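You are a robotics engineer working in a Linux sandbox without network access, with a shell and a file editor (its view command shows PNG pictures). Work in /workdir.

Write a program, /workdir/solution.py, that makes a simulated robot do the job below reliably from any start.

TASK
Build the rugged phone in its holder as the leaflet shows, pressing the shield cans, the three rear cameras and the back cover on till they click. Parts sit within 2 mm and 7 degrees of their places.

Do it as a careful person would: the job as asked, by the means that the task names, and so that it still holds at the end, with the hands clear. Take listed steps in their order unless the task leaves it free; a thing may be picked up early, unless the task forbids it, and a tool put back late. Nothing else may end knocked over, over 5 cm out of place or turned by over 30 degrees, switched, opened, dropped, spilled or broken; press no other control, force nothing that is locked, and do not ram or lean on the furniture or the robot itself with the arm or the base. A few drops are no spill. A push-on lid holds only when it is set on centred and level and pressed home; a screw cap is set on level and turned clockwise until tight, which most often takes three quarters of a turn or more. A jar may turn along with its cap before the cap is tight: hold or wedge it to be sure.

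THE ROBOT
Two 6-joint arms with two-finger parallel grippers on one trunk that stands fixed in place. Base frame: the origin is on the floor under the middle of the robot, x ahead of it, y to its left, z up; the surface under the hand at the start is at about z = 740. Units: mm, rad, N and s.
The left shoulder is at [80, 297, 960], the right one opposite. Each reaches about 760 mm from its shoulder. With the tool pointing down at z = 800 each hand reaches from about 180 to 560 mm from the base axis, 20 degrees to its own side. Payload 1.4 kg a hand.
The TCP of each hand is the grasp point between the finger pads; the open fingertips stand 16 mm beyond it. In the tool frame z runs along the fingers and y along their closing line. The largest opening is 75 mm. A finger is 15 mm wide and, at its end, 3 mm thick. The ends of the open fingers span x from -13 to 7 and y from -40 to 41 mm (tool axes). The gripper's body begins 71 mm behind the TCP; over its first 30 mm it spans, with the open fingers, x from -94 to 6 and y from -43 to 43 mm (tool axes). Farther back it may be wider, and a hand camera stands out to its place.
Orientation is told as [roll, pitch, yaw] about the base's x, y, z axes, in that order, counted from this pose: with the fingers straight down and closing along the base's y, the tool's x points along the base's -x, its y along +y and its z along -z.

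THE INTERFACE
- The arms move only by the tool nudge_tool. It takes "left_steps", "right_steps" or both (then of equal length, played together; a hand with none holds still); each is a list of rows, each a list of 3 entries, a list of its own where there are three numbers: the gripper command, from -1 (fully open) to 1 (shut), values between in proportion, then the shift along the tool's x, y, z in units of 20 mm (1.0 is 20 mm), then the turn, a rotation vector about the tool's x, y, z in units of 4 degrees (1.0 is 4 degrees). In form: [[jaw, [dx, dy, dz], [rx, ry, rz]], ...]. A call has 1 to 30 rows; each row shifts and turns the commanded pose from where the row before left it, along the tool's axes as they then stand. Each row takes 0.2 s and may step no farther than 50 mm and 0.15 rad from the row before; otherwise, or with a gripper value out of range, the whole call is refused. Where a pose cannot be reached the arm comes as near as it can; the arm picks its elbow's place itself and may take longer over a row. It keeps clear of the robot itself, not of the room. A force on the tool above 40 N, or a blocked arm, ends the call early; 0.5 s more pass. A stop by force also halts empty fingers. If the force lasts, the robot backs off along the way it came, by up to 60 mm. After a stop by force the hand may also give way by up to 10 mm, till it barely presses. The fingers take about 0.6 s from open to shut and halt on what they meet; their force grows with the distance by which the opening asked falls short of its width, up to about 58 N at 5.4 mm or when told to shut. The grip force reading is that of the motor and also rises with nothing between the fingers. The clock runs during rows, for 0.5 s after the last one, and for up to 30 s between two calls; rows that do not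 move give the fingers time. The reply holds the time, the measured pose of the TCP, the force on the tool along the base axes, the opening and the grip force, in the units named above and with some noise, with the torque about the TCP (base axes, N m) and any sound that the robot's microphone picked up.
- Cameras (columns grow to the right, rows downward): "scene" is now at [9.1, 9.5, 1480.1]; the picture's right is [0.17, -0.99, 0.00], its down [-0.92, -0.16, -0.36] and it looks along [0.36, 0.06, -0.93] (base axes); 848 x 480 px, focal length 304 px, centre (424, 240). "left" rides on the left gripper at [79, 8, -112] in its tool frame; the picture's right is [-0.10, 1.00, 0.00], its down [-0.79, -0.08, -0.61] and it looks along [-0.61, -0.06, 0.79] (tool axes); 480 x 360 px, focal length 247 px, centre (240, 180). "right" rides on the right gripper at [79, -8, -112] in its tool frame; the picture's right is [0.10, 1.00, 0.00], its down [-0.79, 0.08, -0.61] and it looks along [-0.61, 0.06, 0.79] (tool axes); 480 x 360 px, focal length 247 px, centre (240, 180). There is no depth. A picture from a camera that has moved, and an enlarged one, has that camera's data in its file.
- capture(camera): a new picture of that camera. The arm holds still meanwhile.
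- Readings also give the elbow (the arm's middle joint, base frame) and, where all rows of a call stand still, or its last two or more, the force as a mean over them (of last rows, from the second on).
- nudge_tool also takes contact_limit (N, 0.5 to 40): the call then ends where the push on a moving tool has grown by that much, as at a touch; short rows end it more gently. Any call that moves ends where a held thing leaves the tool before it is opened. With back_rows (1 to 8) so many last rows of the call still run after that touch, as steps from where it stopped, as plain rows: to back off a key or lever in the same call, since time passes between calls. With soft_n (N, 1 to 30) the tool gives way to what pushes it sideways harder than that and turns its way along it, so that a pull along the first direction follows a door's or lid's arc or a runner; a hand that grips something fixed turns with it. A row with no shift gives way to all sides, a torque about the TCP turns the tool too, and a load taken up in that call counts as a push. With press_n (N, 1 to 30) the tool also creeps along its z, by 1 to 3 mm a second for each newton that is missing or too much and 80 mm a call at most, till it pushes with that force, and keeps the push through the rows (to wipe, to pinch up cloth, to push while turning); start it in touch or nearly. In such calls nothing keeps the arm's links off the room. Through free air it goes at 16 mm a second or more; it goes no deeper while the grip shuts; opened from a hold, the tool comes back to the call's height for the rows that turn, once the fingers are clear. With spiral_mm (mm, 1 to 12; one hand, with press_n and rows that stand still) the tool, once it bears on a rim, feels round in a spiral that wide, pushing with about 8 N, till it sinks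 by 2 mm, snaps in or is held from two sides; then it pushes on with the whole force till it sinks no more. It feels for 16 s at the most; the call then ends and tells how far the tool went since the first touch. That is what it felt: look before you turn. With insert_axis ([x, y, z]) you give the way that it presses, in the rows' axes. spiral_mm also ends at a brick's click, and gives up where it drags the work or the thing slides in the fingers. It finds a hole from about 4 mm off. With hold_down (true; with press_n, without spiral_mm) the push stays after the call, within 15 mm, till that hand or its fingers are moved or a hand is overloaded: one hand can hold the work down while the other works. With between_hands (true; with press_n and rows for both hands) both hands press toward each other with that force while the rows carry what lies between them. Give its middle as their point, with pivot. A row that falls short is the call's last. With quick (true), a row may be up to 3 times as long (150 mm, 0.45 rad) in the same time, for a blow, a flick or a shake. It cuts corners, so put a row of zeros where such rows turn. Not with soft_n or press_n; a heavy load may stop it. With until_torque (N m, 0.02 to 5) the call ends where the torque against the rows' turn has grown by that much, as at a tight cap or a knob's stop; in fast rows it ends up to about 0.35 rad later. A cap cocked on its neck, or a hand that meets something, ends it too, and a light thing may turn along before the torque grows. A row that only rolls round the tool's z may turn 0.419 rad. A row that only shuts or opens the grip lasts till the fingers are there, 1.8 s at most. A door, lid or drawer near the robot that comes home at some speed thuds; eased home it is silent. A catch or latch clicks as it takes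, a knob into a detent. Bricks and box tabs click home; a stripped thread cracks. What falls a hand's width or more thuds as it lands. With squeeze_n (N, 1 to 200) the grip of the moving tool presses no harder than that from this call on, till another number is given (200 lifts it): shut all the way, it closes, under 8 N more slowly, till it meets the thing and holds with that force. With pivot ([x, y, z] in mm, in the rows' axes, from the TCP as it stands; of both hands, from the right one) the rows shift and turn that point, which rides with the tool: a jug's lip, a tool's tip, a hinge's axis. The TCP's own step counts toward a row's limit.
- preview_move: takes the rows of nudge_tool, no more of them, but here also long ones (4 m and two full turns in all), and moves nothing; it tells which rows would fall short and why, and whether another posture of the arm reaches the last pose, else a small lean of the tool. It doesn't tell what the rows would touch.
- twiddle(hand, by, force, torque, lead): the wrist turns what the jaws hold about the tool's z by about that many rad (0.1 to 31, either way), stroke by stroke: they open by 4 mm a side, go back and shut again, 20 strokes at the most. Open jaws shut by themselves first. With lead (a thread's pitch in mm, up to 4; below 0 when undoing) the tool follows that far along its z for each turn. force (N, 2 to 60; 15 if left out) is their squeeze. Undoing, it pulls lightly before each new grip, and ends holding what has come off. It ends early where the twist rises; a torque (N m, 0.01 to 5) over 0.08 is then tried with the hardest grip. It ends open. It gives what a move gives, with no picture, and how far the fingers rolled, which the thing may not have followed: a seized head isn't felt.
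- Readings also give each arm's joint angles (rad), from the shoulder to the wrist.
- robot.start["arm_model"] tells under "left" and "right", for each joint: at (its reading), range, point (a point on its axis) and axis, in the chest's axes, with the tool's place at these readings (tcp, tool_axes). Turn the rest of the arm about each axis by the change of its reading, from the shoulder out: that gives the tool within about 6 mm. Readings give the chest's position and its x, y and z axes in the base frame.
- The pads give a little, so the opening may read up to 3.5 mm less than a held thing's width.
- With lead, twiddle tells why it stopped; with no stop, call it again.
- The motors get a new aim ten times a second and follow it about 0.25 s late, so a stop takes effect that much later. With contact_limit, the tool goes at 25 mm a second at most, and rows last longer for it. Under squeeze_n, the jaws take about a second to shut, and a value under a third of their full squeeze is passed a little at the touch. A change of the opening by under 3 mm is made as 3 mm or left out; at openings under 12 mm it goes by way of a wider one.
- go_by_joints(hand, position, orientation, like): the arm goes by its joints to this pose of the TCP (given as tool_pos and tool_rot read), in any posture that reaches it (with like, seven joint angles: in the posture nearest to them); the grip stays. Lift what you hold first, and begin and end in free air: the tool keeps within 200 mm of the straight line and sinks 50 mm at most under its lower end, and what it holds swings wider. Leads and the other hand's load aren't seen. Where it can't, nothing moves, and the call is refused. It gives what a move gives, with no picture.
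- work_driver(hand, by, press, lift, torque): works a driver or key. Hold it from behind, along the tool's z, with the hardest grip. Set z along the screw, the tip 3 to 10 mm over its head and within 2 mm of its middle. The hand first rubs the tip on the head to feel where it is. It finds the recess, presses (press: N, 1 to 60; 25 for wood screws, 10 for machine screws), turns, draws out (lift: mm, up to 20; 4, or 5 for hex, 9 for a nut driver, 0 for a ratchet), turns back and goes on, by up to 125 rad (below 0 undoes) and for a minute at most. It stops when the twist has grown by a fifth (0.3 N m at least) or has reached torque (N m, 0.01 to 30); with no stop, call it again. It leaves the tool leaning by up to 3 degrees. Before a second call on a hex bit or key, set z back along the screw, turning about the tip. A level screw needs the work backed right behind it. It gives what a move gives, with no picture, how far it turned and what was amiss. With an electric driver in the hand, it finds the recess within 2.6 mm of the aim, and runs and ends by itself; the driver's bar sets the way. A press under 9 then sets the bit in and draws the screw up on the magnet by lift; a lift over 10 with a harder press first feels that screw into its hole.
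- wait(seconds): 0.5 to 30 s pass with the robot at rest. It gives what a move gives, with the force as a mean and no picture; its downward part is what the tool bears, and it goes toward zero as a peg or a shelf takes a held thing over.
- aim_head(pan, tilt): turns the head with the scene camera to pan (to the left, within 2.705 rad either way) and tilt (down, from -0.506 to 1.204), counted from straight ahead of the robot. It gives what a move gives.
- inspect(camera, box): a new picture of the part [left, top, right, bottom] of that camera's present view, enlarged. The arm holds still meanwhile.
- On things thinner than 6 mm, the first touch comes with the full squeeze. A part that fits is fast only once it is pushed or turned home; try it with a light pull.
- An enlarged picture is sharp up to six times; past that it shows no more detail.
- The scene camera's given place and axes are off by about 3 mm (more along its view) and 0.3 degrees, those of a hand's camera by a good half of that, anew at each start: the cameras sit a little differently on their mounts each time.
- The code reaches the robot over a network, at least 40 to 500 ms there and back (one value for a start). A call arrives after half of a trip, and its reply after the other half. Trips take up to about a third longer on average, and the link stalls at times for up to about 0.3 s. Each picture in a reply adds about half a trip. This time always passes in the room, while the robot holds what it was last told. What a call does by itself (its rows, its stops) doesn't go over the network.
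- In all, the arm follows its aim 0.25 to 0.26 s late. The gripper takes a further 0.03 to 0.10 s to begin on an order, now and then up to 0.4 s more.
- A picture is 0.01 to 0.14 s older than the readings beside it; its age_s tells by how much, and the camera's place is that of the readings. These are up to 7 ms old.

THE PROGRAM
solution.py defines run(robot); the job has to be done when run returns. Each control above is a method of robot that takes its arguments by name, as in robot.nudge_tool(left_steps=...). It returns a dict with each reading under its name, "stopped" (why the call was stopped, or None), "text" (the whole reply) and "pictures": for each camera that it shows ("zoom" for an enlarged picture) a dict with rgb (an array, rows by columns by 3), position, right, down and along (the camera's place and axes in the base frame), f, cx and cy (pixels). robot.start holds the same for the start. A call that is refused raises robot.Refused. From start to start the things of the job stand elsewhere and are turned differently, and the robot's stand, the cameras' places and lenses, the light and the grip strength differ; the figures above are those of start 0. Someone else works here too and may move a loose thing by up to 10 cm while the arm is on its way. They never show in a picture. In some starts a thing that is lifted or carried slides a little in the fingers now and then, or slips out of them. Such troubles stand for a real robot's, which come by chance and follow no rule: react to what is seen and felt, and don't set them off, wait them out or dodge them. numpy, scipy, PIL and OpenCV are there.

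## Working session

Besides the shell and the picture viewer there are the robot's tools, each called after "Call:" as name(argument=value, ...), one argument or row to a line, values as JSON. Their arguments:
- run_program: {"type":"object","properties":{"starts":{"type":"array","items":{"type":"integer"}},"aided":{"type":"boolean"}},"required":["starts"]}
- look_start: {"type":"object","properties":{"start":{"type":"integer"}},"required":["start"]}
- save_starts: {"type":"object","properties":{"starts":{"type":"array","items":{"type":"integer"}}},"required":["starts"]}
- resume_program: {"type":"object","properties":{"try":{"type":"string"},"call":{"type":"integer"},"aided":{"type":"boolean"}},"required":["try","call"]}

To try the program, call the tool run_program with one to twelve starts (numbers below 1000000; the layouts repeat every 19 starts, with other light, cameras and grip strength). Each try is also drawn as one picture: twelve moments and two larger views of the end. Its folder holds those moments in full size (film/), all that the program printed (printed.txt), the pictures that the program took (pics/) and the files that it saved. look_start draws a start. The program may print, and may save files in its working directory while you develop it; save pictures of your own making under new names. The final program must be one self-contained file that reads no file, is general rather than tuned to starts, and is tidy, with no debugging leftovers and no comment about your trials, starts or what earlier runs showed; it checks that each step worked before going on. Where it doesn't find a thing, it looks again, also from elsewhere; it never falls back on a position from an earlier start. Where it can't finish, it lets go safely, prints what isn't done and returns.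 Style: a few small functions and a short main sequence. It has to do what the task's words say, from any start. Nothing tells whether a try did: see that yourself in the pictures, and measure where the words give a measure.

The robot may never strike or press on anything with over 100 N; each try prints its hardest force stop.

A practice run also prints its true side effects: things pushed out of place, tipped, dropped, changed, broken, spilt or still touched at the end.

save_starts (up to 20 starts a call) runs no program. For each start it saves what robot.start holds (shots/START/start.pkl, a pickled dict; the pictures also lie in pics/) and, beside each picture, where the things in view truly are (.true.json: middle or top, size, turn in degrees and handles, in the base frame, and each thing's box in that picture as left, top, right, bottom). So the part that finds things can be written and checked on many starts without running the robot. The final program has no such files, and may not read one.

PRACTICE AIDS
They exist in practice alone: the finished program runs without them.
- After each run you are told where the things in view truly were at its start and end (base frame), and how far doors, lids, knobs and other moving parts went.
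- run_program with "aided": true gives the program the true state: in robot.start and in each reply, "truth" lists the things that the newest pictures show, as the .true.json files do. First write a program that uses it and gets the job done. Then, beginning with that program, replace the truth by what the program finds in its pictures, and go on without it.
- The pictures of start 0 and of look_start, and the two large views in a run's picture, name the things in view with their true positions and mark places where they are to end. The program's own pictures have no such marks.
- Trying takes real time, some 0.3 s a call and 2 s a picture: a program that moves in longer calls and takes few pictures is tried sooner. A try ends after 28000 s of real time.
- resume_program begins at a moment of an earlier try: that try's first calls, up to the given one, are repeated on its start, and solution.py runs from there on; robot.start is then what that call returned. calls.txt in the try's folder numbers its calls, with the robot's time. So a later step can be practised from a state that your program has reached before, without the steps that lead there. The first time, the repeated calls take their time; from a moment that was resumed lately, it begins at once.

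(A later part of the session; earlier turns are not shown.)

```bash
cd /workdir; cat src/d_vision.py
```

```text
# ---------------------------------------------------------------- seeing

FOCUS, FAR = 150, 3000


class View:
    """A picture with its camera's pose in the mat frame, and a mask of what the hand doesn't hide."""

    def __init__(self, picture, T, enlarged=False):
        self.rgb, self.f, self.T, self.enlarged = picture['rgb'].astype(np.float32), picture['f'], T, enlarged
        self.centre = np.array([picture['cx'], picture['cy']]) - 0.5
        self.free = np.ones(self.rgb.shape[:2], np.uint8)

    def pixels(self, points):
        p = carry(inv(self.T), points)
        return self.centre + self.f * p[..., :2] / np.maximum(p[..., 2:], 1)

    def rays(self, uv):
        return unit(np.c_[(uv - self.centre) / self.f, np.ones(len(uv))]) @ self.T[:3, :3].T

    def shows(self, uv):
        size = np.array(self.free.shape[::-1])
        at = np.clip(uv, 0, size - 1).astype(int)
        return ((uv > 3) & (uv < size - 4)).all(1) & (self.free[at[:, 1], at[:, 0]] > 0)

    def sample(self, uv):
        return cv2.remap(self.rgb, uv.astype(np.float32), None, cv2.INTER_LINEAR, borderMode=cv2.BORDER_REPLICATE)


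def camera_pose(picture):
    axes = np.column_stack([picture['right'], picture['down'], picture['along']])
    return pose(picture['position'], Rotation.from_matrix(axes).as_matrix())


def cast(things, eye, rays):
    """How far each ray goes among the things, given as (solids, pose), and the colour that it meets."""
    depth, colour = np.full(len(rays), 1e4), np.tile(np.array(TABLE, float), (len(rays), 1))
    for solids, T in things:
        solids, o, d = np.asarray(solids), carry(inv(T), eye), rays @ T[:3, :3] + 1e-9
        low = np.c_[solids[:, :2] - solids[:, 2:4], solids[:, 4]] - o
        high = np.c_[solids[:, :2] + solids[:, 2:4], solids[:, 5]] - o
        middle, reach = (low + high) / 2, np.linalg.norm(high - low, axis=1) / 2
        r, s = np.nonzero((d @ middle.T) ** 2 > (middle ** 2).sum(1) - reach ** 2)
        a, b = low[s] / d[r], high[s] / d[r]
        enter, leave = np.minimum(a, b), np.maximum(a, b)
        k = solids[s, 6] >= solids[s, 2:4].max(1)
        dk, mk = d[r[k], :2], middle[s[k], :2]
        dd = (dk ** 2).sum(1)
        along = (dk * mk).sum(1) / dd
        half = along ** 2 - ((mk ** 2).sum(1) - solids[s[k], 2] ** 2) / dd
        half = np.sign(half) * np.sqrt(np.abs(half))
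        enter[k, :2], leave[k, :2] = (along - half)[:, None], (along + half)[:, None]
        t = enter.max(1)
        hits = np.flatnonzero((t < leave.min(1)) & (t > 0) & (t < depth[r]))
        hits = hits[np.argsort(-t[hits])]
        depth[r[hits]] = t[hits]
        colour[r[hits]] = np.where((enter[hits, 2] >= t[hits])[:, None], solids[s[hits], 7:10], solids[s[hits], 10:13])
    return depth, colour


def rims(solids, eye, spacing):
    """Points and directions along the rims of the solids, and up the flanks of tall round ones."""
    out = []
    for x, y, hx, hy, z0, z1, corner in np.asarray(solids)[:, :7]:
        if corner >= max(hx, hy):
            a = np.linspace(0, 2 * np.pi, max(10, int(2 * np.pi * hx / spacing)), endpoint=False)
            n = np.c_[np.cos(a), np.sin(a)]
            xy = n * hx + (x, y)
            across = unit(np.array([y - eye[1], eye[0] - x]))
            out += [[[*((x, y) + s * hx * across), z, 0, 0, 1]] for s in SIDES for z in np.arange(z0 + 2.5, z1 - 1, spacing)]
        else:
            xs, ys = ((np.arange(k) + 0.5) / k * 2 * h - h for h in (hx - corner, hy - corner)
                      for k in [int(2 * h / spacing + 0.5) or 1])
            xy = np.vstack([np.c_[0 * ys + s * hx, ys] for s in (-1, 1)] + [np.c_[xs, 0 * xs + s * hy] for s in (-1, 1)]) + (x, y)
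            n = np.repeat([[-1, 0], [1, 0], [0, -1], [0, 1]], [len(ys)] * 2 + [len(xs)] * 2, 0)
        rows = np.c_[xy, np.full(len(xy), z1), -n[:, 1], n[:, 0], np.zeros(len(xy))]
        out.append(rows)
        if z1 - z0 > 0.5:
            out.append(rows[((eye[:2] - xy) * n).sum(1) > 0] - (0, 0, z1 - z0, 0, 0, 0))
    return np.vstack(out)


def tones(rgb, shade=0.3):
    """Colours as numbers whose distance counts hue in full, and shade only by a share."""
    logs = np.log(rgb + 15)
    return logs - (1 - shade) * logs.mean(-1, keepdims=True)


class Edges:
    """The edge points of some things that a view should show, with the change of colour and of hue across each."""

    def __init__(self, view, things, others=()):
        eye, rows = view.T[:3, 3], []
        for solids, T in things:
            solids = np.asarray(solids)
            distance = max(np.linalg.norm(T[:3, 3] - eye) if solids[:, 2].max() < 100 else eye[2], 120)
            r = rims(solids, carry(inv(T), eye), 5 * distance / view.f)
            rows.append(np.c_[carry(T, r[:, :3]), r[:, 3:] @ T[:3, :3].T])
        rows = np.vstack(rows)
        rows = rows[view.shows(view.pixels(rows[:, :3]))]
        uv = view.pixels(rows[:, :3])
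        normal = unit(view.pixels(rows[:, :3] + rows[:, 3:]) - uv)[:, ::-1] * (1, -1)
        depth, colour = cast([*things, *others], eye, view.rays(np.vstack([uv, uv + 1.5 * normal, uv - 1.5 * normal])))
        n = len(rows)
        change, hue = (c[n:2 * n] - c[2 * n:] for c in (colour, tones(colour, 0)))
        keep = (depth[:n] > np.linalg.norm(rows[:, :3] - eye, axis=1) - 0.3) & (np.linalg.norm(change, axis=1) > 30)
        self.view, self.points, self.normal, self.change, self.hue = view, rows[keep, :3], normal[keep], change[keep], hue[keep]

    def responses(self, reach):
        """How much the picture looks like each edge (0 to 1), at every half pixel across it."""
        uv, across = self.view.pixels(self.points), np.arange(-2 * reach - 2, 2 * reach + 3) / 2
        middle = uv[:, None] + self.normal[:, None] * across[:, None]
        along = self.normal[:, ::-1] * (1, -1)
        profile = np.mean([self.view.sample(middle + k * along[:, None]) for k in (-2, -1, 0, 1, 2)], 0)
        # The hue shows an edge also where a shadow lies along it.
        profiles = np.array([np.einsum('nkc,nc->nk', seen, due / (0.5 * (due ** 2).sum(1, keepdims=True) + 0.25))
                             for seen, due in ((profile, self.change), (tones(profile, 0), self.hue))])
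        slope = (profiles[..., 4:] - profiles[..., :-4]).max(0, initial=0)
        return slope / (slope + 0.5)


def peaks(response, expected, width):
    """The likeliest place of each edge near where it is expected, in pixels, and its strength."""
    reach = (response.shape[1] - 1) / 4
    across = np.arange(1, response.shape[1] - 1) / 2 - reach
    a, b, c = response[:, :-2], response[:, 1:-1], response[:, 2:]
    score = b * ((b >= a) & (b > c)) * np.exp(-0.5 * ((across - expected[:, None]) / width) ** 2)
    row, k = np.arange(len(b)), score.argmax(1)
    a, b, c = a[row, k], b[row, k], c[row, k]
    return across[k] + np.clip(0.25 * (c - a) / (2 * b - a - c + 1e-6), -0.3, 0.3), b * (score[row, k] > 0)


def slopes(edges, frame):
    """Pixels that each edge point moves across its edge for a small step, in the frame's axes, of what it is on."""
    view = edges.view
    p = carry(inv(view.T), edges.points)
    g = np.c_[edges.normal, -(edges.normal * p[:, :2]).sum(1) / p[:, 2]] * view.f / p[:, 2:]
    g = g @ view.T[:3, :3].T @ frame[:3, :3]
    return np.c_[g, np.cross(carry(inv(frame), edges.points), g)]


def fit(edge_sets, frame, spread, reach, centre=np.zeros(6)):
    """The small step that lays the edges on the pictures' own, given its expected size along and about the frame's axes.

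    Also gives the share of the edges that is then found, and the step's covariance.
    """
    J = np.vstack([slopes(e, frame) for e in edge_sets])
    prior = np.diag(1 / np.square(np.r_[spread[:3], np.radians(spread[3:])]))
    if len(J) < 8:
        return np.zeros(6), 0.0, np.linalg.inv(prior)
    response = np.vstack([e.responses(reach) for e in edge_sets if len(e.points)])
    step = np.zeros(6)
    for width in np.geomspace(reach / 1.5, 0.7, 9):
        found, strength = peaks(response, J @ step, 1.5 * width)
        weight = strength ** 2 / (1 + ((found - J @ step) / width) ** 2) ** 2 / (0.5 + width ** 2)
        H = J.T @ (J * weight[:, None]) + prior
        step = np.linalg.solve(H, J.T @ (weight * found) + prior @ centre)
    return step, np.mean((strength > 0.35) & (np.abs(found - J @ step) < 1.2)), np.linalg.inv(H)


def gradients(view, shrink):
    """The picture's colour slopes along columns and rows, smaller and with strong edges toned down."""
    small = cv2.GaussianBlur(cv2.resize(view.rgb, None, fx=1 / shrink, fy=1 / shrink, interpolation=cv2.INTER_AREA), (0, 0), 0.9)
    g = np.array([cv2.Sobel(small, -1, 1, 0), cv2.Sobel(small, -1, 0, 1)]) / 8
    free = cv2.resize(view.free, small.shape[1::-1], interpolation=cv2.INTER_NEAREST)
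    return g * (free / (np.sqrt((g ** 2).sum((0, 3))) + 12))[..., None].astype(np.float32)


def slide(edges, reach, shrink=2):
    """The shift in the picture, up to reach pixels, at which the edges match best."""
    if len(edges.points) < 8:
        return np.zeros(2)
    g = gradients(edges.view, shrink)
    at = np.rint((edges.view.pixels(edges.points) + 0.5) / shrink - 0.5).astype(int)
    low, size, pad = at.min(0), np.ptp(at, axis=0) + 1, int(reach / shrink) + 1
    score = 0
    for axis in (0, 1):
        template = np.zeros((size[1], size[0], 3), np.float32)
        np.add.at(template, (at[:, 1] - low[1], at[:, 0] - low[0]), unit(edges.change) * edges.normal[:, axis, None])
        padded = cv2.copyMakeBorder(g[axis], pad, pad, pad, pad, cv2.BORDER_CONSTANT)
        window = padded[low[1]:low[1] + size[1] + 2 * pad, low[0]:low[0] + size[0] + 2 * pad]
        score = score + cv2.matchTemplate(window, template, cv2.TM_CCORR)
    return (np.array(cv2.minMaxLoc(score)[3]) - pad) * float(shrink)


def place_camera(views, things, others, reach, spread=(20, 20, 20, 5, 5, 5), rounds=(8, 4, 3)):
    """Corrects the pose that the views share, by the things of known place.

    Gives the share of their edges that is found, and the covariance of the point in focus.
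    """
    def move(T):
        for view in views:
            view.T = T

    first = views[0]
    if reach:
        shift = slide(Edges(first, things, others), reach)
        move(first.T @ pose(rotation=Rotation.from_rotvec(np.array([shift[1], -shift[0], 0]) / first.f).as_matrix()))
    for width in rounds:
        frame = first.T @ pose((0, 0, FOCUS))
        step, share, cov = fit([Edges(view, things, others) for view in views], frame, spread, width)
        move(frame @ inv(step_pose(step)) @ pose((0, 0, -FOCUS)))
    return share, cov


def locate(solids, guess, views, others, spread, reach=0, axes=np.eye(4)):
    """The pose of a thing near a guess, and the share of its edges that is found there.

    spread: the expected error along and about the axes, which are fixed to the thing.
    reach: how many mm it may lie aside in the enlarged views.
    """
    frame = guess @ axes
    if reach:
        middle = carry(inv(axes), (0, 0, np.asarray(solids)[:, 5].mean()))
        rows, shifts = [np.diag(0.3 / np.array(spread[:3]))], [np.zeros(3)]
        for view in [view for view in views if view.enlarged]:
            uv = view.pixels(carry(frame, middle + np.eye(4, 3)))
            rows.append((uv[:3] - uv[3]).T)
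            shifts.append(slide(Edges(view, [(solids, guess)], others), reach * np.abs(rows[-1]).max()))
        frame = frame @ pose(np.linalg.lstsq(np.vstack(rows), np.concatenate(shifts))[0])
    start = frame
    for width in (14, 8, 4, 3)[reach < 7:]:
        edge_sets = [Edges(view, [(solids, frame @ inv(axes))], others) for view in views]
        step, share, _ = fit(edge_sets, frame, spread, width, step_of(inv(frame) @ start))
        frame = frame @ step_pose(step)
    return frame @ inv(axes), share


def shades(view, things, step):
    """At every so many pixels: the picture's tone with the light's tint taken out, and the tone that the things should show."""
    uv = np.moveaxis(np.indices(view.free.shape)[::-1, ::step, ::step], 0, 2)
    depth, colour = cast(things, view.T[:3, 3], view.rays(uv.reshape(-1, 2)))
    seen, due = tones(cv2.blur(view.rgb, (3, 3))[::step, ::step]), tones(colour.reshape(*uv.shape[:2], 3))
    free = view.free[::step, ::step] > 0
    known = free & (depth.reshape(free.shape) < FAR)
    return seen - np.median((seen - due)[known if known.any() else free], 0), due


def evidence(solids, T, views, others):
    """Whether the colours of the views speak for a thing at a pose (up to 1) or against it (down to -1)."""
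    sums = np.zeros(2)
    for view in views:
        seen, due = np.stack([shades(view, things, 5) for things in (others, [*others, (solids, T)])], 1)
        sums += np.linalg.norm(seen - due, axis=3)[:, (due[0] != due[1]).any(2) & (view.free[::5, ::5] > 0)].sum(1)
    return (sums[0] - sums[1]) / (sums.sum() + 1e-9)


def from_above(middle, radius, scale):
    """An empty view of a square round a point from far above, with so many pixels to a mm, and the points that it shows."""
    size = 2 * int(radius * scale) + 1
    view = View({'rgb': np.zeros((size, size, 3)), 'f': FAR * scale, 'cx': size / 2, 'cy': size / 2},
                pose(np.add(middle, (0, 0, FAR)), turn('x', 180)))
    down, right = (np.indices((size, size)) - size // 2) / scale
    return view, middle + np.dstack([right, -down, 0 * right])


def surprises(view, known, points):
    """At points near the mat: the picture's tone, how far it is from what the known things explain, and whether it counts."""
    maps = view.pixels(points).astype(np.float32)
    tone, due = (cv2.remap(layer.astype(np.float32), maps / 2, None, cv2.INTER_LINEAR) for layer in shades(view, known, 2))
    odd = np.min([np.linalg.norm(tone - np.roll(due, (a, b), (0, 1)), axis=2) for a in (-2, 0, 2) for b in (-2, 0, 2)], 0)
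    return tone, odd, (np.abs(points - MAT_MIDDLE)[..., :2] < np.add(MAT_SHAPE[0][2:4], (45, 80))).all(2)


def search(solids, view, known, middle, radius, scale, step):
    """The best match for a thing that lies level with a point and within a radius of it: its score and pose.

    Edges count, and where there are known things, also the colours that these don't explain. step: the degrees between the turns tried.
    """
    solids = np.asarray(solids)
    top = np.add(middle, (0, 0, solids[:, 4:6].mean()))
    seen, points = from_above(top, radius, scale)
    maps = view.pixels(points).astype(np.float32)
    seen.rgb, seen.free = view.sample(maps), cv2.remap(view.free, maps, None, cv2.INTER_NEAREST)
    model, spots = from_above(top, np.linalg.norm(np.abs(solids[:, :2]) + solids[:, 2:4], axis=1).max() + 8, scale)
    depth, colour = cast([(solids, pose(middle))], model.T[:3, 3], unit(spots - model.T[:3, 3]).reshape(-1, 3))
    inside, colour, layers, found = depth.reshape(model.free.shape) < 2 * FAR, colour.reshape(model.rgb.shape), [], []
    if known:
        colour[~inside] = MAT
        tone, odd, near = surprises(view, known, points)
        for paint in np.unique(colour[inside], axis=0):
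            off, mask = np.linalg.norm(tone - tones(paint), axis=2), np.float32((colour == paint).all(2) & inside)
            layers.append((np.float32((odd - off) / (odd + off + 0.1) * seen.free * near),
                           (mask - 0.6 * cv2.GaussianBlur(mask, (0, 0), 5) * ~inside) / inside.sum()))
        seen.free = seen.free * near * cv2.dilate(np.clip(odd / 0.12 - 0.9, 0, 1), np.ones((7, 7)))
    slopes_seen = cv2.split(np.dstack(gradients(seen, 1)))
    for yaw in range(-180, 180, step):
        warp = cv2.getRotationMatrix2D(model.centre, yaw, 1)
        model.rgb, *masks = (cv2.warpAffine(np.float32(picture), warp, inside.shape, borderMode=cv2.BORDER_REPLICATE)
                             for picture in (colour, *(mask for _, mask in layers)))
        slopes_due = np.dstack(gradients(model, 1))
        pairs = zip([*slopes_seen, *(layer for layer, _ in layers)], [*cv2.split(slopes_due / (slopes_due ** 2).sum()), *masks])
        _, score, _, (u, v) = cv2.minMaxLoc(sum(cv2.filter2D(layer, -1, mask, borderType=cv2.BORDER_CONSTANT) for layer, mask in pairs))
        found.append((score, flat(*points[v, u, :2], middle[2], yaw)))
    return max(found, key=lambda match: match[0])


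def fingertip(view):
    """The middle of the last 6 square mm of the finger that an enlarged view shows against the mat. None if it isn't clear."""
    crop = np.s_[95:265, 150:330]
    blue, free = cv2.GaussianBlur(view.rgb[..., 2] - view.rgb[..., 0], (0, 0), 1.5)[crop], view.free[crop] > 0
    dark = blue < 0.5 * np.median(blue[free])
    labels = cv2.connectedComponents(dark.astype(np.uint8))[1]
    finger = labels == np.bincount(labels[dark & ~free], minlength=2).argmax()
    top = finger.any(1).argmax()
    column = int(np.flatnonzero(finger[top]).mean())
    window = np.zeros_like(finger)
    window[max(top - 15, 0):top + 45, max(column - 45, 0):column + 45] = True
    near = cv2.dilate(finger.astype(np.uint8), np.ones((9, 9))) > 0
    if (window & ~near).sum() < 1500 or np.median(blue[free]) < 20:
        return None
    finger = window & near & (blue < (np.median(blue[window & ~near]) + np.median(blue[window & finger])) / 2)
    counts = finger.sum(1)
    weight = finger * np.clip((6 * (view.f / FOCUS) ** 2 - np.cumsum(counts) + counts) / np.maximum(counts, 1), 0, 1)[:, None]
    return (np.indices(finger.shape)[::-1] * weight).sum((1, 2)) / (weight.sum() + 1e-9) + (crop[1].start, crop[0].start)
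```

```bash
cd /workdir; sed -n 68,100p src/e_arm.py; python3 dev/tl.py 071_start136 bracket | tail -20; python3 dev/tl.py 071_start146 bracket | tail; grep -n -B3 -A25 '^camera bracket' runs/071_start136/log.txt | head -50
```

```text
        q = np.atleast_2d(q)
        for _ in range(rounds):
            now, J = self.forward(q + offsets)
            gap = scale * np.c_[T[:, :3, 3] - now[:, :3, 3], Rotation.from_matrix(T[:, :3, :3] @ now[:, :3, :3].mT).as_rotvec()]
            J, step = J * scale[:, None], 0 * q
            for _ in range(2):
                J = J * ~((q <= self.range[0]) & (step < 0) | (q >= self.range[1]) & (step > 0))[:, None]
                step = np.linalg.solve(J.mT @ J + 4 * np.eye(6), J.mT @ gap[..., None])[..., 0]
            q = np.clip(q + step / np.maximum(1, np.abs(step).max(1, keepdims=True) / 0.3), *self.range)
        return q, np.linalg.norm(gap, axis=1)


class Arm(Chain):
    """One arm: its readings, what has been learnt about their errors, and moves that allow for its friction."""

    def __init__(self, robot, side):
        super().__init__(robot.start, side)
        self.robot, self.side, self.jaw = robot, side, 75.0
        self.parked, self.snapped, self.setbacks = False, False, Counter()
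        # The readings' errors: six joint offsets, the sag of three joints under load, and the mat's place and turn.
        self.errors, self.cov = np.zeros(13), np.diag(np.r_[[0.04] * 6, [0.015] * 3, 8, 8, 6, 0.6] ** 2)
        # How far each joint trails its command: whichever way it moves, and on top of that against its motion.
        self.drag, self.drag_cov = np.c_[np.zeros(6), FRICTION], np.tile(np.diag([0.005, 0.002]) ** 2, (6, 1, 1))
        self.q = np.array(robot.start[side + '_joint angles'])[JOINTS]
        self.turret = self.q[0]
        self.note(robot.start)
        self.aim, self.command = self.reading, self.q
        self.mount = inv(self.reading) @ camera_pose(robot.start['pictures'][side])
        self.reset()

    def note(self, reply):
        """Takes in the readings of a reply."""
        self.reply, self.width, self.force = reply, reply[self.side + '_width'], np.array(reply[self.side + '_force'])
[0] None camera bracket [-171  247    3  168    0]
[67] None camera bracket [-169  246    5  168   10]
[69] None camera bracket [-171  229   59   31    9]
[69] None camera bracket [-85 210  55 150   5]
[74] None camera bracket [-228  309  204    0    9]
[75] None camera bracket [-222  306  200   15    9]
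[76] None camera bracket [-220  135   66  -30   42]
[76] None camera bracket [-137  358  211   90   40]
[81] None camera bracket [-207  154  212    0   40]
[82] None camera bracket [-64 205 215  91  41]
[83] None camera bracket [116 149  71  90  40]
[83] None camera bracket [47 93 65 45 40]
[88] None camera bracket [-67  35 212  90  40]
[89] None camera bracket [-138  358  210   91   39]
[94] None camera bracket [-206  -26  208    1   38]
[95] None camera bracket [-137  359  211   91   38]
[0] None camera bracket [-190  258    3  268    0]
[70] None camera bracket [-7 69 26 -3 22]
196-[65]    see [0.76 0.68] 0.84 [ 0.05 -0.11 -0.  ] [ 0.6  0.6 -0.1] ev 0.42
197-  left [-0.04  0.05 -0.  ] [ 0.6  0.6 -0.4]
198-DONE small camera 1060
199:camera bracket left 270 5 cost 8.42 [3 3]  clock 678.2
200-[66][67]    see [0.99 0.99] 0.84 [-0.04 -0.74  0.02] [-0.3 -0.  -0.4] ev 0.59
201-    settle 0 [ 2.46  2.48 11.95]
202-    settle 1 [-0.5  -0.38 -0.73]
203-    settle 2 [-0.33 -0.14  1.14]
204-[68][69]    see [0.98 0.98] 0.2 [-1.09  0.8  -0.  ] [-0.  -0.  -1.6] ev 0.32
205-    settle 0 [-0.45  0.74 -0.34]
206-  crept [-1.19  0.11  2.52]
207-STOP stopped in row 1 (left hand): the force on the tool passed its limit at 40 N (the readings are from after the stop); the commanded pose is now the measured one [-1.3  0.7  0.9] 65.8 stopped in row 1 (left hand): the force on the tool passed its limit at 40 N (the readings are from after the stop); the commanded pose is now the measured one
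208-FAILED camera bracket stopped in row 1 (left hand): the force on the tool passed its limit at 40 N (the readings are from after the stop); the commanded pose is now the measured one [('left', 65.8), ('right', 75.0)] False
209-[70][71][72][73][74]   examined camera bracket [0.03 0.01 0.03 0.  ] [-177.14  250.99   17.69] 170.2 lean 7.8 evidence -0.73 
210-  not found: this is not the camera bracket
211-[75]  search camera bracket [-170.62  247.18    0.  ] 0.439 [-260.62  139.49    0.  ] 90
212-    body left 90 [-230.13  119.23   51.9 ] -120 10
213-    body left 90 [-232.57  115.01   51.66] -120 5
214-    body left 90 [-236.55  110.99   51.9 ] -135 10
215-    body left 90 [-239.99  107.55   51.66] -135 5
216-    body right 90 [-275.26  100.93   51.9 ] 165 10
217-    body left 90 [-244.88  104.7    51.9 ] -150 10
218-    body left 90 [-249.1   102.26   51.66] -150 5
219-    body left 90 [-226.06  128.85   51.9 ] -105 10
220-    body left 90 [-254.56  100.77   51.9 ] -165 10
221-    body left 90 [-259.26   99.51   51.66] -165 5
222-    body right 90 [-269.79   99.49   51.66] -180 5
223-    body right 90 [-284.88  105.     51.9 ] 150 10
224-    body right 90 [-279.97  102.19   51.66] 165 5
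```

```bash
cd /workdir; grep -A32 '^camera bracket' runs/071_start146/log.txt | head -50; grep -h '^camera bracket' runs/0{68,70,71}_*/log.txt | head -60
```

```text
camera bracket left 90 -20 cost 14.64 [3 3]  clock 724.5
[65][66]    see [1. 1.] 0.68 [-0.5   0.54  0.01] [0.1 0.  0. ] ev 0.58
    settle 0 [-0.86 -1.87 11.24]
    settle 1 [-0.72 -0.64 -1.05]
    settle 2 [ 0.15 -0.66 -0.34]
[67][68]    see [1. 1.] 0.71 [ 0.13 -0.25 -0.  ] [-0. -0.  0.] ev 0.46
    settle 0 [ 0.58 -0.84 -0.65]
    settle 1 [-0.63 -0.13 -0.97]
    settle 2 [ 0.37  0.12 -0.37]
[69][70]    see [1. 1.] 0.71 [-0.01  0.02 -0.01] [-0.  -0.   0.3] ev 0.47
    settle 0 [-0.07 -0.07 -0.17]
  gripped 71.5 of 72 in hand [ 0.48  0.08 -0.04] [-0.08  0.12 -0.08]
STOP stopped in row 23 (left hand): the held thing left the tool; the commanded pose is now the measured one [-2.   0.3  1.5] 47.2 stopped in row 23 (left hand): the held thing left the tool; the commanded pose is now the measured one
FAILED camera bracket stopped in row 23 (left hand): the held thing left the tool; the commanded pose is now the measured one [('left', 17.2), ('right', 75.0)] True
  laying aside camera bracket 16.479894594068877 [-160.  240.    0.]
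  released [0. 0. 0.] [ 0.22  0.32 -0.05] 0.0
[71][72][73][74][75]   examined camera bracket [0. 0. 0. 0.] [-168.21  237.59   11.25] -74.0 lean 10.3 evidence -0.85 
  not found: this is not the camera bracket
[76]  search camera bracket [-159.64  240.42    0.  ] 0.306 [-242.71  291.96    0.  ] 90
    body left 90 [-206.74  297.32   51.66] -75 5
    body left 90 [-266.97  257.47   51.9 ] 150 10
    body left 90 [-271.19  259.9    51.66] 150 5
    body left 90 [-206.71  286.79   51.66] -90 5
    body left 90 [-275.21  263.88   51.9 ] 135 10
    body left 90 [-206.71  281.96   51.  ] -90 0
    body left 90 [-271.76  260.44   51.71] 135 15
    body left 90 [-205.49  292.65   51.  ] -75 0
    body left 90 [-278.65  267.33   51.66] 135 5
    body left 90 [-279.07  268.     51.71] 120 15
    body left 90 [-275.37  262.32   51.  ] 150 0
    body left 90 [-204.26  288.06   49.92] -75 5
    body left 90 [-276.65  263.81   51.1 ] 120 20
    body left 90 [-206.71  277.2    49.92] -90 5
camera bracket left 180 5 cost 0.2 [22 12] ('via', array([-160.,  240.,    0.]), np.float64(105.00000000000001)) clock 691.2
camera bracket left 0 10 cost 0.93 [22  5]  clock 729.3
camera bracket left 0 15 cost 1.47 [22  5]  clock 652.1
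camera bracket left 0 -5 cost 7.61 [22  5]  clock 790.8
camera bracket left 180 5 cost 2.52 [ 5 12] ('via', array([-180.,  220.,    0.]), np.float64(45.00000000000001)) clock 1069.8
camera bracket right 0 25 cost 4.72 [22  5]  clock 1184.0
camera bracket left 180 5 cost 0.2 [22 12] ('via', array([-160.,  280.,    0.]), np.float64(75.0)) clock 1012.8
camera bracket left 0 20 cost 2.8 [22  5]  clock 1079.9
camera bracket left 270 5 cost 8.19 [3 3]  clock 659.6
camera bracket left 0 10 cost 1.04 [22 12]  clock 638.0
camera bracket left 0 0 cost 0.43 [22 12]  clock 801.9
camera bracket left 0 15 cost 2.5 [22  8]  clock 686.1
camera bracket left 180 -5 cost 0.98 [22 12] ('via', array([-160.,  280.,    0.]), np.float64(89.99999999999999)) clock 730.9
camera bracket left 0 0 cost 0.43 [22 12]  clock 776.0
camera bracket left 0 0 cost 0.99 [22 12]  clock 661.5
camera bracket left 180 5 cost 0.2 [22 12] ('via', array([-160.,  240.,    0.]), np.float64(89.99999999999999)) clock 972.6
camera bracket left 0 10 cost 0.93 [22  5]  clock 1021.4
camera bracket left 0 -15 cost 8.34 [22  5]  clock 713.1
camera bracket left 0 10 cost 1.18 [22  8]  clock 675.0
camera bracket left 180 15 cost 0.57 [22 12] ('via', array([-160.,  240.,    0.]), np.float64(105.00000000000001)) clock 756.7
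camera bracket left 0 15 cost 1.82 [22  8]  clock 814.2
camera bracket left 90 -20 cost 14.67 [3 3]  clock 729.8
camera bracket right 180 30 cost 7.87 [12 12] ('via', array([-100.,  100.,    0.]), np.float64(-135.0)) clock 148.5
camera bracket right 180 30 cost 10.37 [12 12] ('via', array([-100.,  100.,    0.]), np.float64(-135.0)) clock 834.3
camera bracket left 0 0 cost 0.61 [22 12]  clock 868.0
camera bracket left 180 5 cost 0.2 [22 12] ('via', array([-160.,  240.,    0.]), np.float64(89.99999999999999)) clock 150.6
camera bracket left 0 20 cost 2.04 [22 12]  clock 843.4
camera bracket left 180 5 cost 0.2 [22 12] ('via', array([-160.,  280.,    0.]), np.float64(75.0)) clock 885.3
camera bracket left 0 15 cost 2.57 [22  5]  clock 959.0
camera bracket left 0 0 cost 3.68 [22 12]  clock 681.4
camera bracket left 180 5 cost 0.77 [12 12] ('via', array([-160.,  240.,    0.]), np.float64(105.00000000000001)) clock 672.6
camera bracket left 0 10 cost 0.87 [22  8]  clock 719.3
camera bracket left 0 15 cost 1.35 [22  5]  clock 718.5
camera bracket left 0 0 cost 0.94 [22 12]  clock 782.5
camera bracket left 180 5 cost 2.7 [ 5 12] ('via', array([-180.,  220.,    0.]), np.float64(45.00000000000001)) clock 1049.8
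camera bracket right 0 25 cost 5.06 [22  5]  clock 1090.5
camera bracket left 180 5 cost 0.2 [22 12] ('via', array([-160.,  280.,    0.]), np.float64(75.0)) clock 660.6
camera bracket left 0 15 cost 2.5 [22  8]  clock 715.4
camera bracket left 270 5 cost 8.42 [3 3]  clock 678.2
camera bracket left 0 5 cost 1.16 [22 12]  clock 694.4
camera bracket left 0 0 cost 0.43 [22 12]  clock 798.6
camera bracket left 0 20 cost 2.86 [22 12]  clock 673.5
camera bracket left 180 -5 cost 1.05 [22 12] ('via', array([-160.,  280.,    0.]), np.float64(89.99999999999999)) clock 747.0
camera bracket left 0 0 cost 0.43 [22 12]  clock 794.9
camera bracket left 0 0 cost 0.83 [22 12]  clock 626.2
camera bracket left 180 5 cost 0.77 [12 12] ('via', array([-160.,  240.,    0.]), np.float64(89.99999999999999)) clock 729.0
camera bracket left 0 15 cost 1.32 [22 12]  clock 777.2
camera bracket left 0 -15 cost 8.04 [22  5]  clock 703.6
camera bracket left 0 15 cost 1.5 [22 12]  clock 687.6
camera bracket left 180 15 cost 0.52 [22 12] ('via', array([-160.,  240.,    0.]), np.float64(105.00000000000001)) clock 727.0
camera bracket left 0 15 cost 1.67 [22  5]  clock 773.8
camera bracket left 90 -20 cost 14.64 [3 3]  clock 724.5
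camera bracket left 180 5 cost 0.2 [22 12] ('via', array([-160.,  240.,    0.]), np.float64(89.99999999999999)) clock 157.8
camera bracket left 0 20 cost 2.13 [22 12]  clock 742.4
```

```bash
cd /workdir; cat dev/t70.py; cat dev/t70b.py; grep -h '^main board' runs/0{62,68,70,71}_*/log.txt | awk '{print $3,$4,$5,$8,$9}' | sort | uniq -c
```

```text
# the whole job's plan on every distinct stand: hand, side, tilt, gaps, cost and the straightest elbow
import sys,os
SRC=os.environ.get('SRC','src')
_o=open
exec(open('/workdir/dev/lib.py').read().replace('/workdir/src/','/workdir/%s/'%SRC))
exec(open('/workdir/dev/t17.py').read().split("if __name__")[0].replace("exec(open('/workdir/dev/lib.py').read())",''))
out={}
for n in [0,1,2,3,4,8,9,11,12,14,17][int(sys.argv[1])::2]:
    arms=fake_arms(n); where={k:kit_place(k) for k in KIT}; where['back cover']=flat(-140,10,0,(n*77)%60-30+180*(n%2)); where['camera bracket']=flat(-170,240,0,n*50)
    for name in PARTS:
        goal=(where[PARTS[name][1]] if PARTS[name][1] else np.eye(4))@pose(PARTS[name][0]); legs=[]
        things=[(BOARD,np.eye(4)),(HOLDER,np.eye(4)),(FRAME,np.eye(4))]+[(SHAPES[k],T) for k,T in where.items() if k!=name]
        for leg in range(4):
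            try: g,to=plan(arms,name,where[name],goal,things,*([3+3*leg] if SRC=='src' else []))
            except Failed as e: legs.append(None); break
            legs.append((g.arm.side[0],g.yaw,g.tilt,float(g.gaps[1]),g.cost,*g.arm.angles(np.array([where[name]@g.hand,to@g.hand]))[0][:,2])); where[name]=to
            if to is goal: break
        where[name]=goal; out[n,name]=legs
pickle.dump(out,open('/workdir/dev/plan_%s_%s.pkl'%(SRC,sys.argv[1]),'wb'))
import pickle,sys,numpy as np,collections
for src in sys.argv[1:]:
    d={}
    for k in (0,1): d.update(pickle.load(open('/workdir/dev/plan_%s_%d.pkl'%(src,k),'rb')))
    legs=[l for v in d.values() for l in v if l]; e=np.array([l[5:] for l in legs])
    print(src,'legs',len(legs),'fails',[k for k,v in d.items() if None in v or len(v)>2],'pick elbow <.7/.85/1',[(e[:,0]<t).sum().item() for t in (.7,.85,1)],'put',[(e[:,1]<t).sum().item() for t in (.7,.85,1)],'tilt>25',sum(l[2]>25 for l in legs))
    for name in dict.fromkeys(k[1] for k in d):
        v=[d[k] for k in sorted(d) if k[1]==name]
        print('  %-12s'%name[:12],' '.join(('>' if len(x)>1 else '')+('%s%d/%d:%g'%(x[-1][0],x[-1][1]//90,x[-1][2],x[-1][3]) if x[-1] else 'X')+'!'*int(min([min(l[5:]) for l in x if l] or [9])<.85) for x in v))
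      6 left 0 10 [22 12]
      2 left 0 10 [np.float64(22.0), np.float64(12.0)]
      7 left 0 15 [22 12]
      2 left 0 15 [np.float64(22.0), np.float64(12.0)]
      6 left 0 20 [22 12]
      2 left 0 30 [22 12]
     16 left 0 5 [22 12]
      8 left 0 5 [np.float64(22.0), np.float64(12.0)]
```

```bash
cd /workdir; for r in runs/0{62,68,70,71}_*; do s=${r##*start}; echo -n "$r L$((s%19)) "; grep -h 'examined camera bracket' $r/log.txt | head -1 | sed 's/.*examined camera bracket//'; done | sort -k2 | awk '{print}' | cut -c1-130
```

```text
runs/070_start133 L0  [0.16 0.04 0.09 0.05] [-184.14  216.5    -2.95] 70.7 lean 6.3 evidence -0.36 
runs/068_start114 L0  [0.8  0.04 0.49 0.05] [-194.07  197.3     0.31] 70.1 lean 0.4 evidence 0.45 
runs/070_start134 L1  [0.21 0.05 0.21 0.03] [-281.82   35.02   -8.19] 90.5 lean 1.0 evidence 0.62 
runs/068_start115 L1  [0.67 0.06 0.44 0.04] [-153.76  353.59   -1.39] -177.3 lean 24.3 evidence 0.71 
runs/062_start105 L10  [0.71 0.06 0.44 0.02] [-200.99  140.08    0.72] -36.1 lean 0.4 evidence 0.48 
runs/071_start143 L10  [0.78 0.05 0.45 0.04] [-201.11  139.97    0.75] -36.0 lean 0.4 evidence 0.49 
runs/070_start124 L10  [0.81 0.06 0.45 0.03] [-201.05  139.94    0.7 ] -36.0 lean 0.3 evidence 0.49 
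runs/070_start125 L11  [0.13 0.06 0.1  0.01] [-153.97  274.21   -0.53] 41.6 lean 0.6 evidence -0.13 
runs/071_start144 L11  [0.66 0.05 0.42 0.02] [-170.53  285.01    0.81] -48.3 lean 0.7 evidence 0.63 
runs/062_start106 L11  [0.87 0.07 0.47 0.05] [-170.35  284.92    0.36] -48.4 lean 0.1 evidence 0.64 
runs/062_start107 L12  [0.78 0.01 0.43 0.04] [-18.99 315.05   0.27] -149.4 lean 0.1 evidence 0.56 
runs/071_start145 L12  [0.85 0.02 0.49 0.03] [-19.15 314.97   0.3 ] -149.5 lean 0.2 evidence 0.67 
runs/070_start126 L12  [0.88 0.03 0.51 0.04] [-19.13 315.01   0.34] -149.4 lean 0.3 evidence 0.63 
runs/062_start108 L13  [0.71 0.06 0.35 0.06] [-190.05  257.97   -0.34] -91.8 lean 0.5 evidence 0.52 
runs/070_start127 L13  [0.78 0.06 0.42 0.07] [-190.14  258.03    0.28] -92.0 lean 0.3 evidence 0.51 
runs/071_start146 L13  [0.84 0.08 0.44 0.07] [-190.02  258.27    0.38] -92.0 lean 0.3 evidence 0.5 
runs/062_start109 L14  [0.93 0.07 0.45 0.03] [-45.38 176.8    5.67] 163.2 lean 8.7 evidence 0.64 
runs/070_start128 L14  [0.94 0.08 0.5  0.04] [-45.33 176.8    5.56] 163.2 lean 8.7 evidence 0.66 
runs/071_start147 L14  [0.96 0.09 0.45 0.06] [-45.32 176.78   5.53] 163.2 lean 8.8 evidence 0.69 
runs/062_start110 L15  [0.73 0.04 0.37 0.05] [-160.87  294.82    0.14] -134.1 lean 1.6 evidence 0.6 
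runs/070_start129 L15  [0.77 0.02 0.37 0.05] [-160.83  294.86    0.17] -133.8 lean 0.6 evidence 0.53 
runs/062_start111 L16  [0.83 0.02 0.45 0.04] [-176.64  339.12    0.15] 136.9 lean 6.2 evidence 0.68 
runs/070_start130 L16  [0.86 0.02 0.47 0.04] [-176.61  339.04    0.35] 136.9 lean 5.9 evidence 0.73 
runs/068_start112 L17  [0.24 0.17 0.2  0.15] [-175.48  214.35   -2.49] -135.4 lean 14.8 evidence 0.13 
runs/070_start131 L17  [0.87 0.05 0.45 0.06] [-178.43  203.08   -0.14] -135.2 lean 0.4 evidence 0.53 
runs/068_start113 L18  [0.85 0.07 0.51 0.06] [-182.12  218.99    0.99] -38.4 lean 0.4 evidence 0.52 
runs/070_start132 L18  [0.86 0.07 0.52 0.06] [-181.83  219.12    0.48] -38.4 lean 0.3 evidence 0.63 
runs/068_start116 L2  [0.76 0.06 0.39 0.05] [-155.94  340.97    0.77] -113.0 lean 0.2 evidence 0.64 
runs/070_start135 L2  [0.81 0.06 0.42 0.04] [-155.87  340.98    0.65] -113.0 lean 0.1 evidence 0.67 
runs/071_start136 L3  [0.7  0.06 0.36 0.06] [-170.61  246.83    0.14] 168.0 lean 0.3 evidence 0.5 
runs/068_start117 L3  [0.75 0.05 0.36 0.06] [-170.93  246.85    0.13] 168.0 lean 0.3 evidence 0.55 
runs/071_start137 L4  [0.85 0.07 0.5  0.05] [-81.35 145.14   1.9 ] -94.7 lean 7.1 evidence 0.74 
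runs/068_start118 L4  [0.89 0.08 0.52 0.07] [-81.4  145.07   2.06] -94.6 lean 7.2 evidence 0.77 
runs/062_start100 L5  [0.08 0.01 0.05 0.01] [-279.8   186.38   -6.93] 90.3 lean 20.3 evidence 0.35 
runs/071_start138 L5  [0.1  0.   0.07 0.04] [-279.6   196.56    0.48] 91.4 lean 17.9 evidence 0.41 
runs/068_start119 L5  [0.17 0.04 0.15 0.05] [-277.59  179.84  -12.8 ] 90.6 lean 14.1 evidence 0.43 
runs/071_start139 L6  [0.69 0.05 0.42 0.05] [-215.    200.26    0.45] 54.9 lean 0.7 evidence 0.67 
runs/068_start120 L6  [0.78 0.04 0.46 0.04] [-214.61  200.03    0.06] 54.9 lean 0.2 evidence 0.73 
runs/062_start101 L6  [0.82 0.05 0.42 0.04] [-214.84  200.07    0.6 ] 54.9 lean 0.7 evidence 0.7 
runs/068_start121 L7  [0.03 0.04 0.03 0.03] [-286.81  195.67   -3.62] 15.7 lean 6.7 evidence 0.17 
runs/062_start102 L7  [0.07 0.03 0.02 0.04] [-284.64  194.67   -9.81] -87.8 lean 21.3 evidence 0.35 
runs/071_start140 L7  [0.11 0.03 0.09 0.05] [-279.29  174.07   -3.4 ] 89.4 lean 5.4 evidence 0.33 
runs/068_start122 L8  [0.74 0.04 0.48 0.03] [-161.45  260.05    0.26] -15.9 lean 0.2 evidence 0.59 
runs/071_start141 L8  [0.82 0.05 0.48 0.05] [-161.35  260.55    0.71] -16.0 lean 0.3 evidence 0.63 
runs/062_start103 L8  [0.84 0.05 0.46 0.01] [-161.33  260.39    0.97] -16.0 lean 0.6 evidence 0.62 
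runs/071_start142 L9  [0.79 0.05 0.38 0.03] [-171.35  183.59    2.41] -147.4 lean 8.5 evidence 0.65 
runs/062_start104 L9  [0.84 0.06 0.39 0.03] [-171.43  183.56    2.5 ] -147.4 lean 8.3 evidence 0.6 
runs/068_start123 L9  [0.85 0.03 0.4  0.04] [-171.5   183.52    2.63] -147.4 lean 8.1 evidence 0.63 
```

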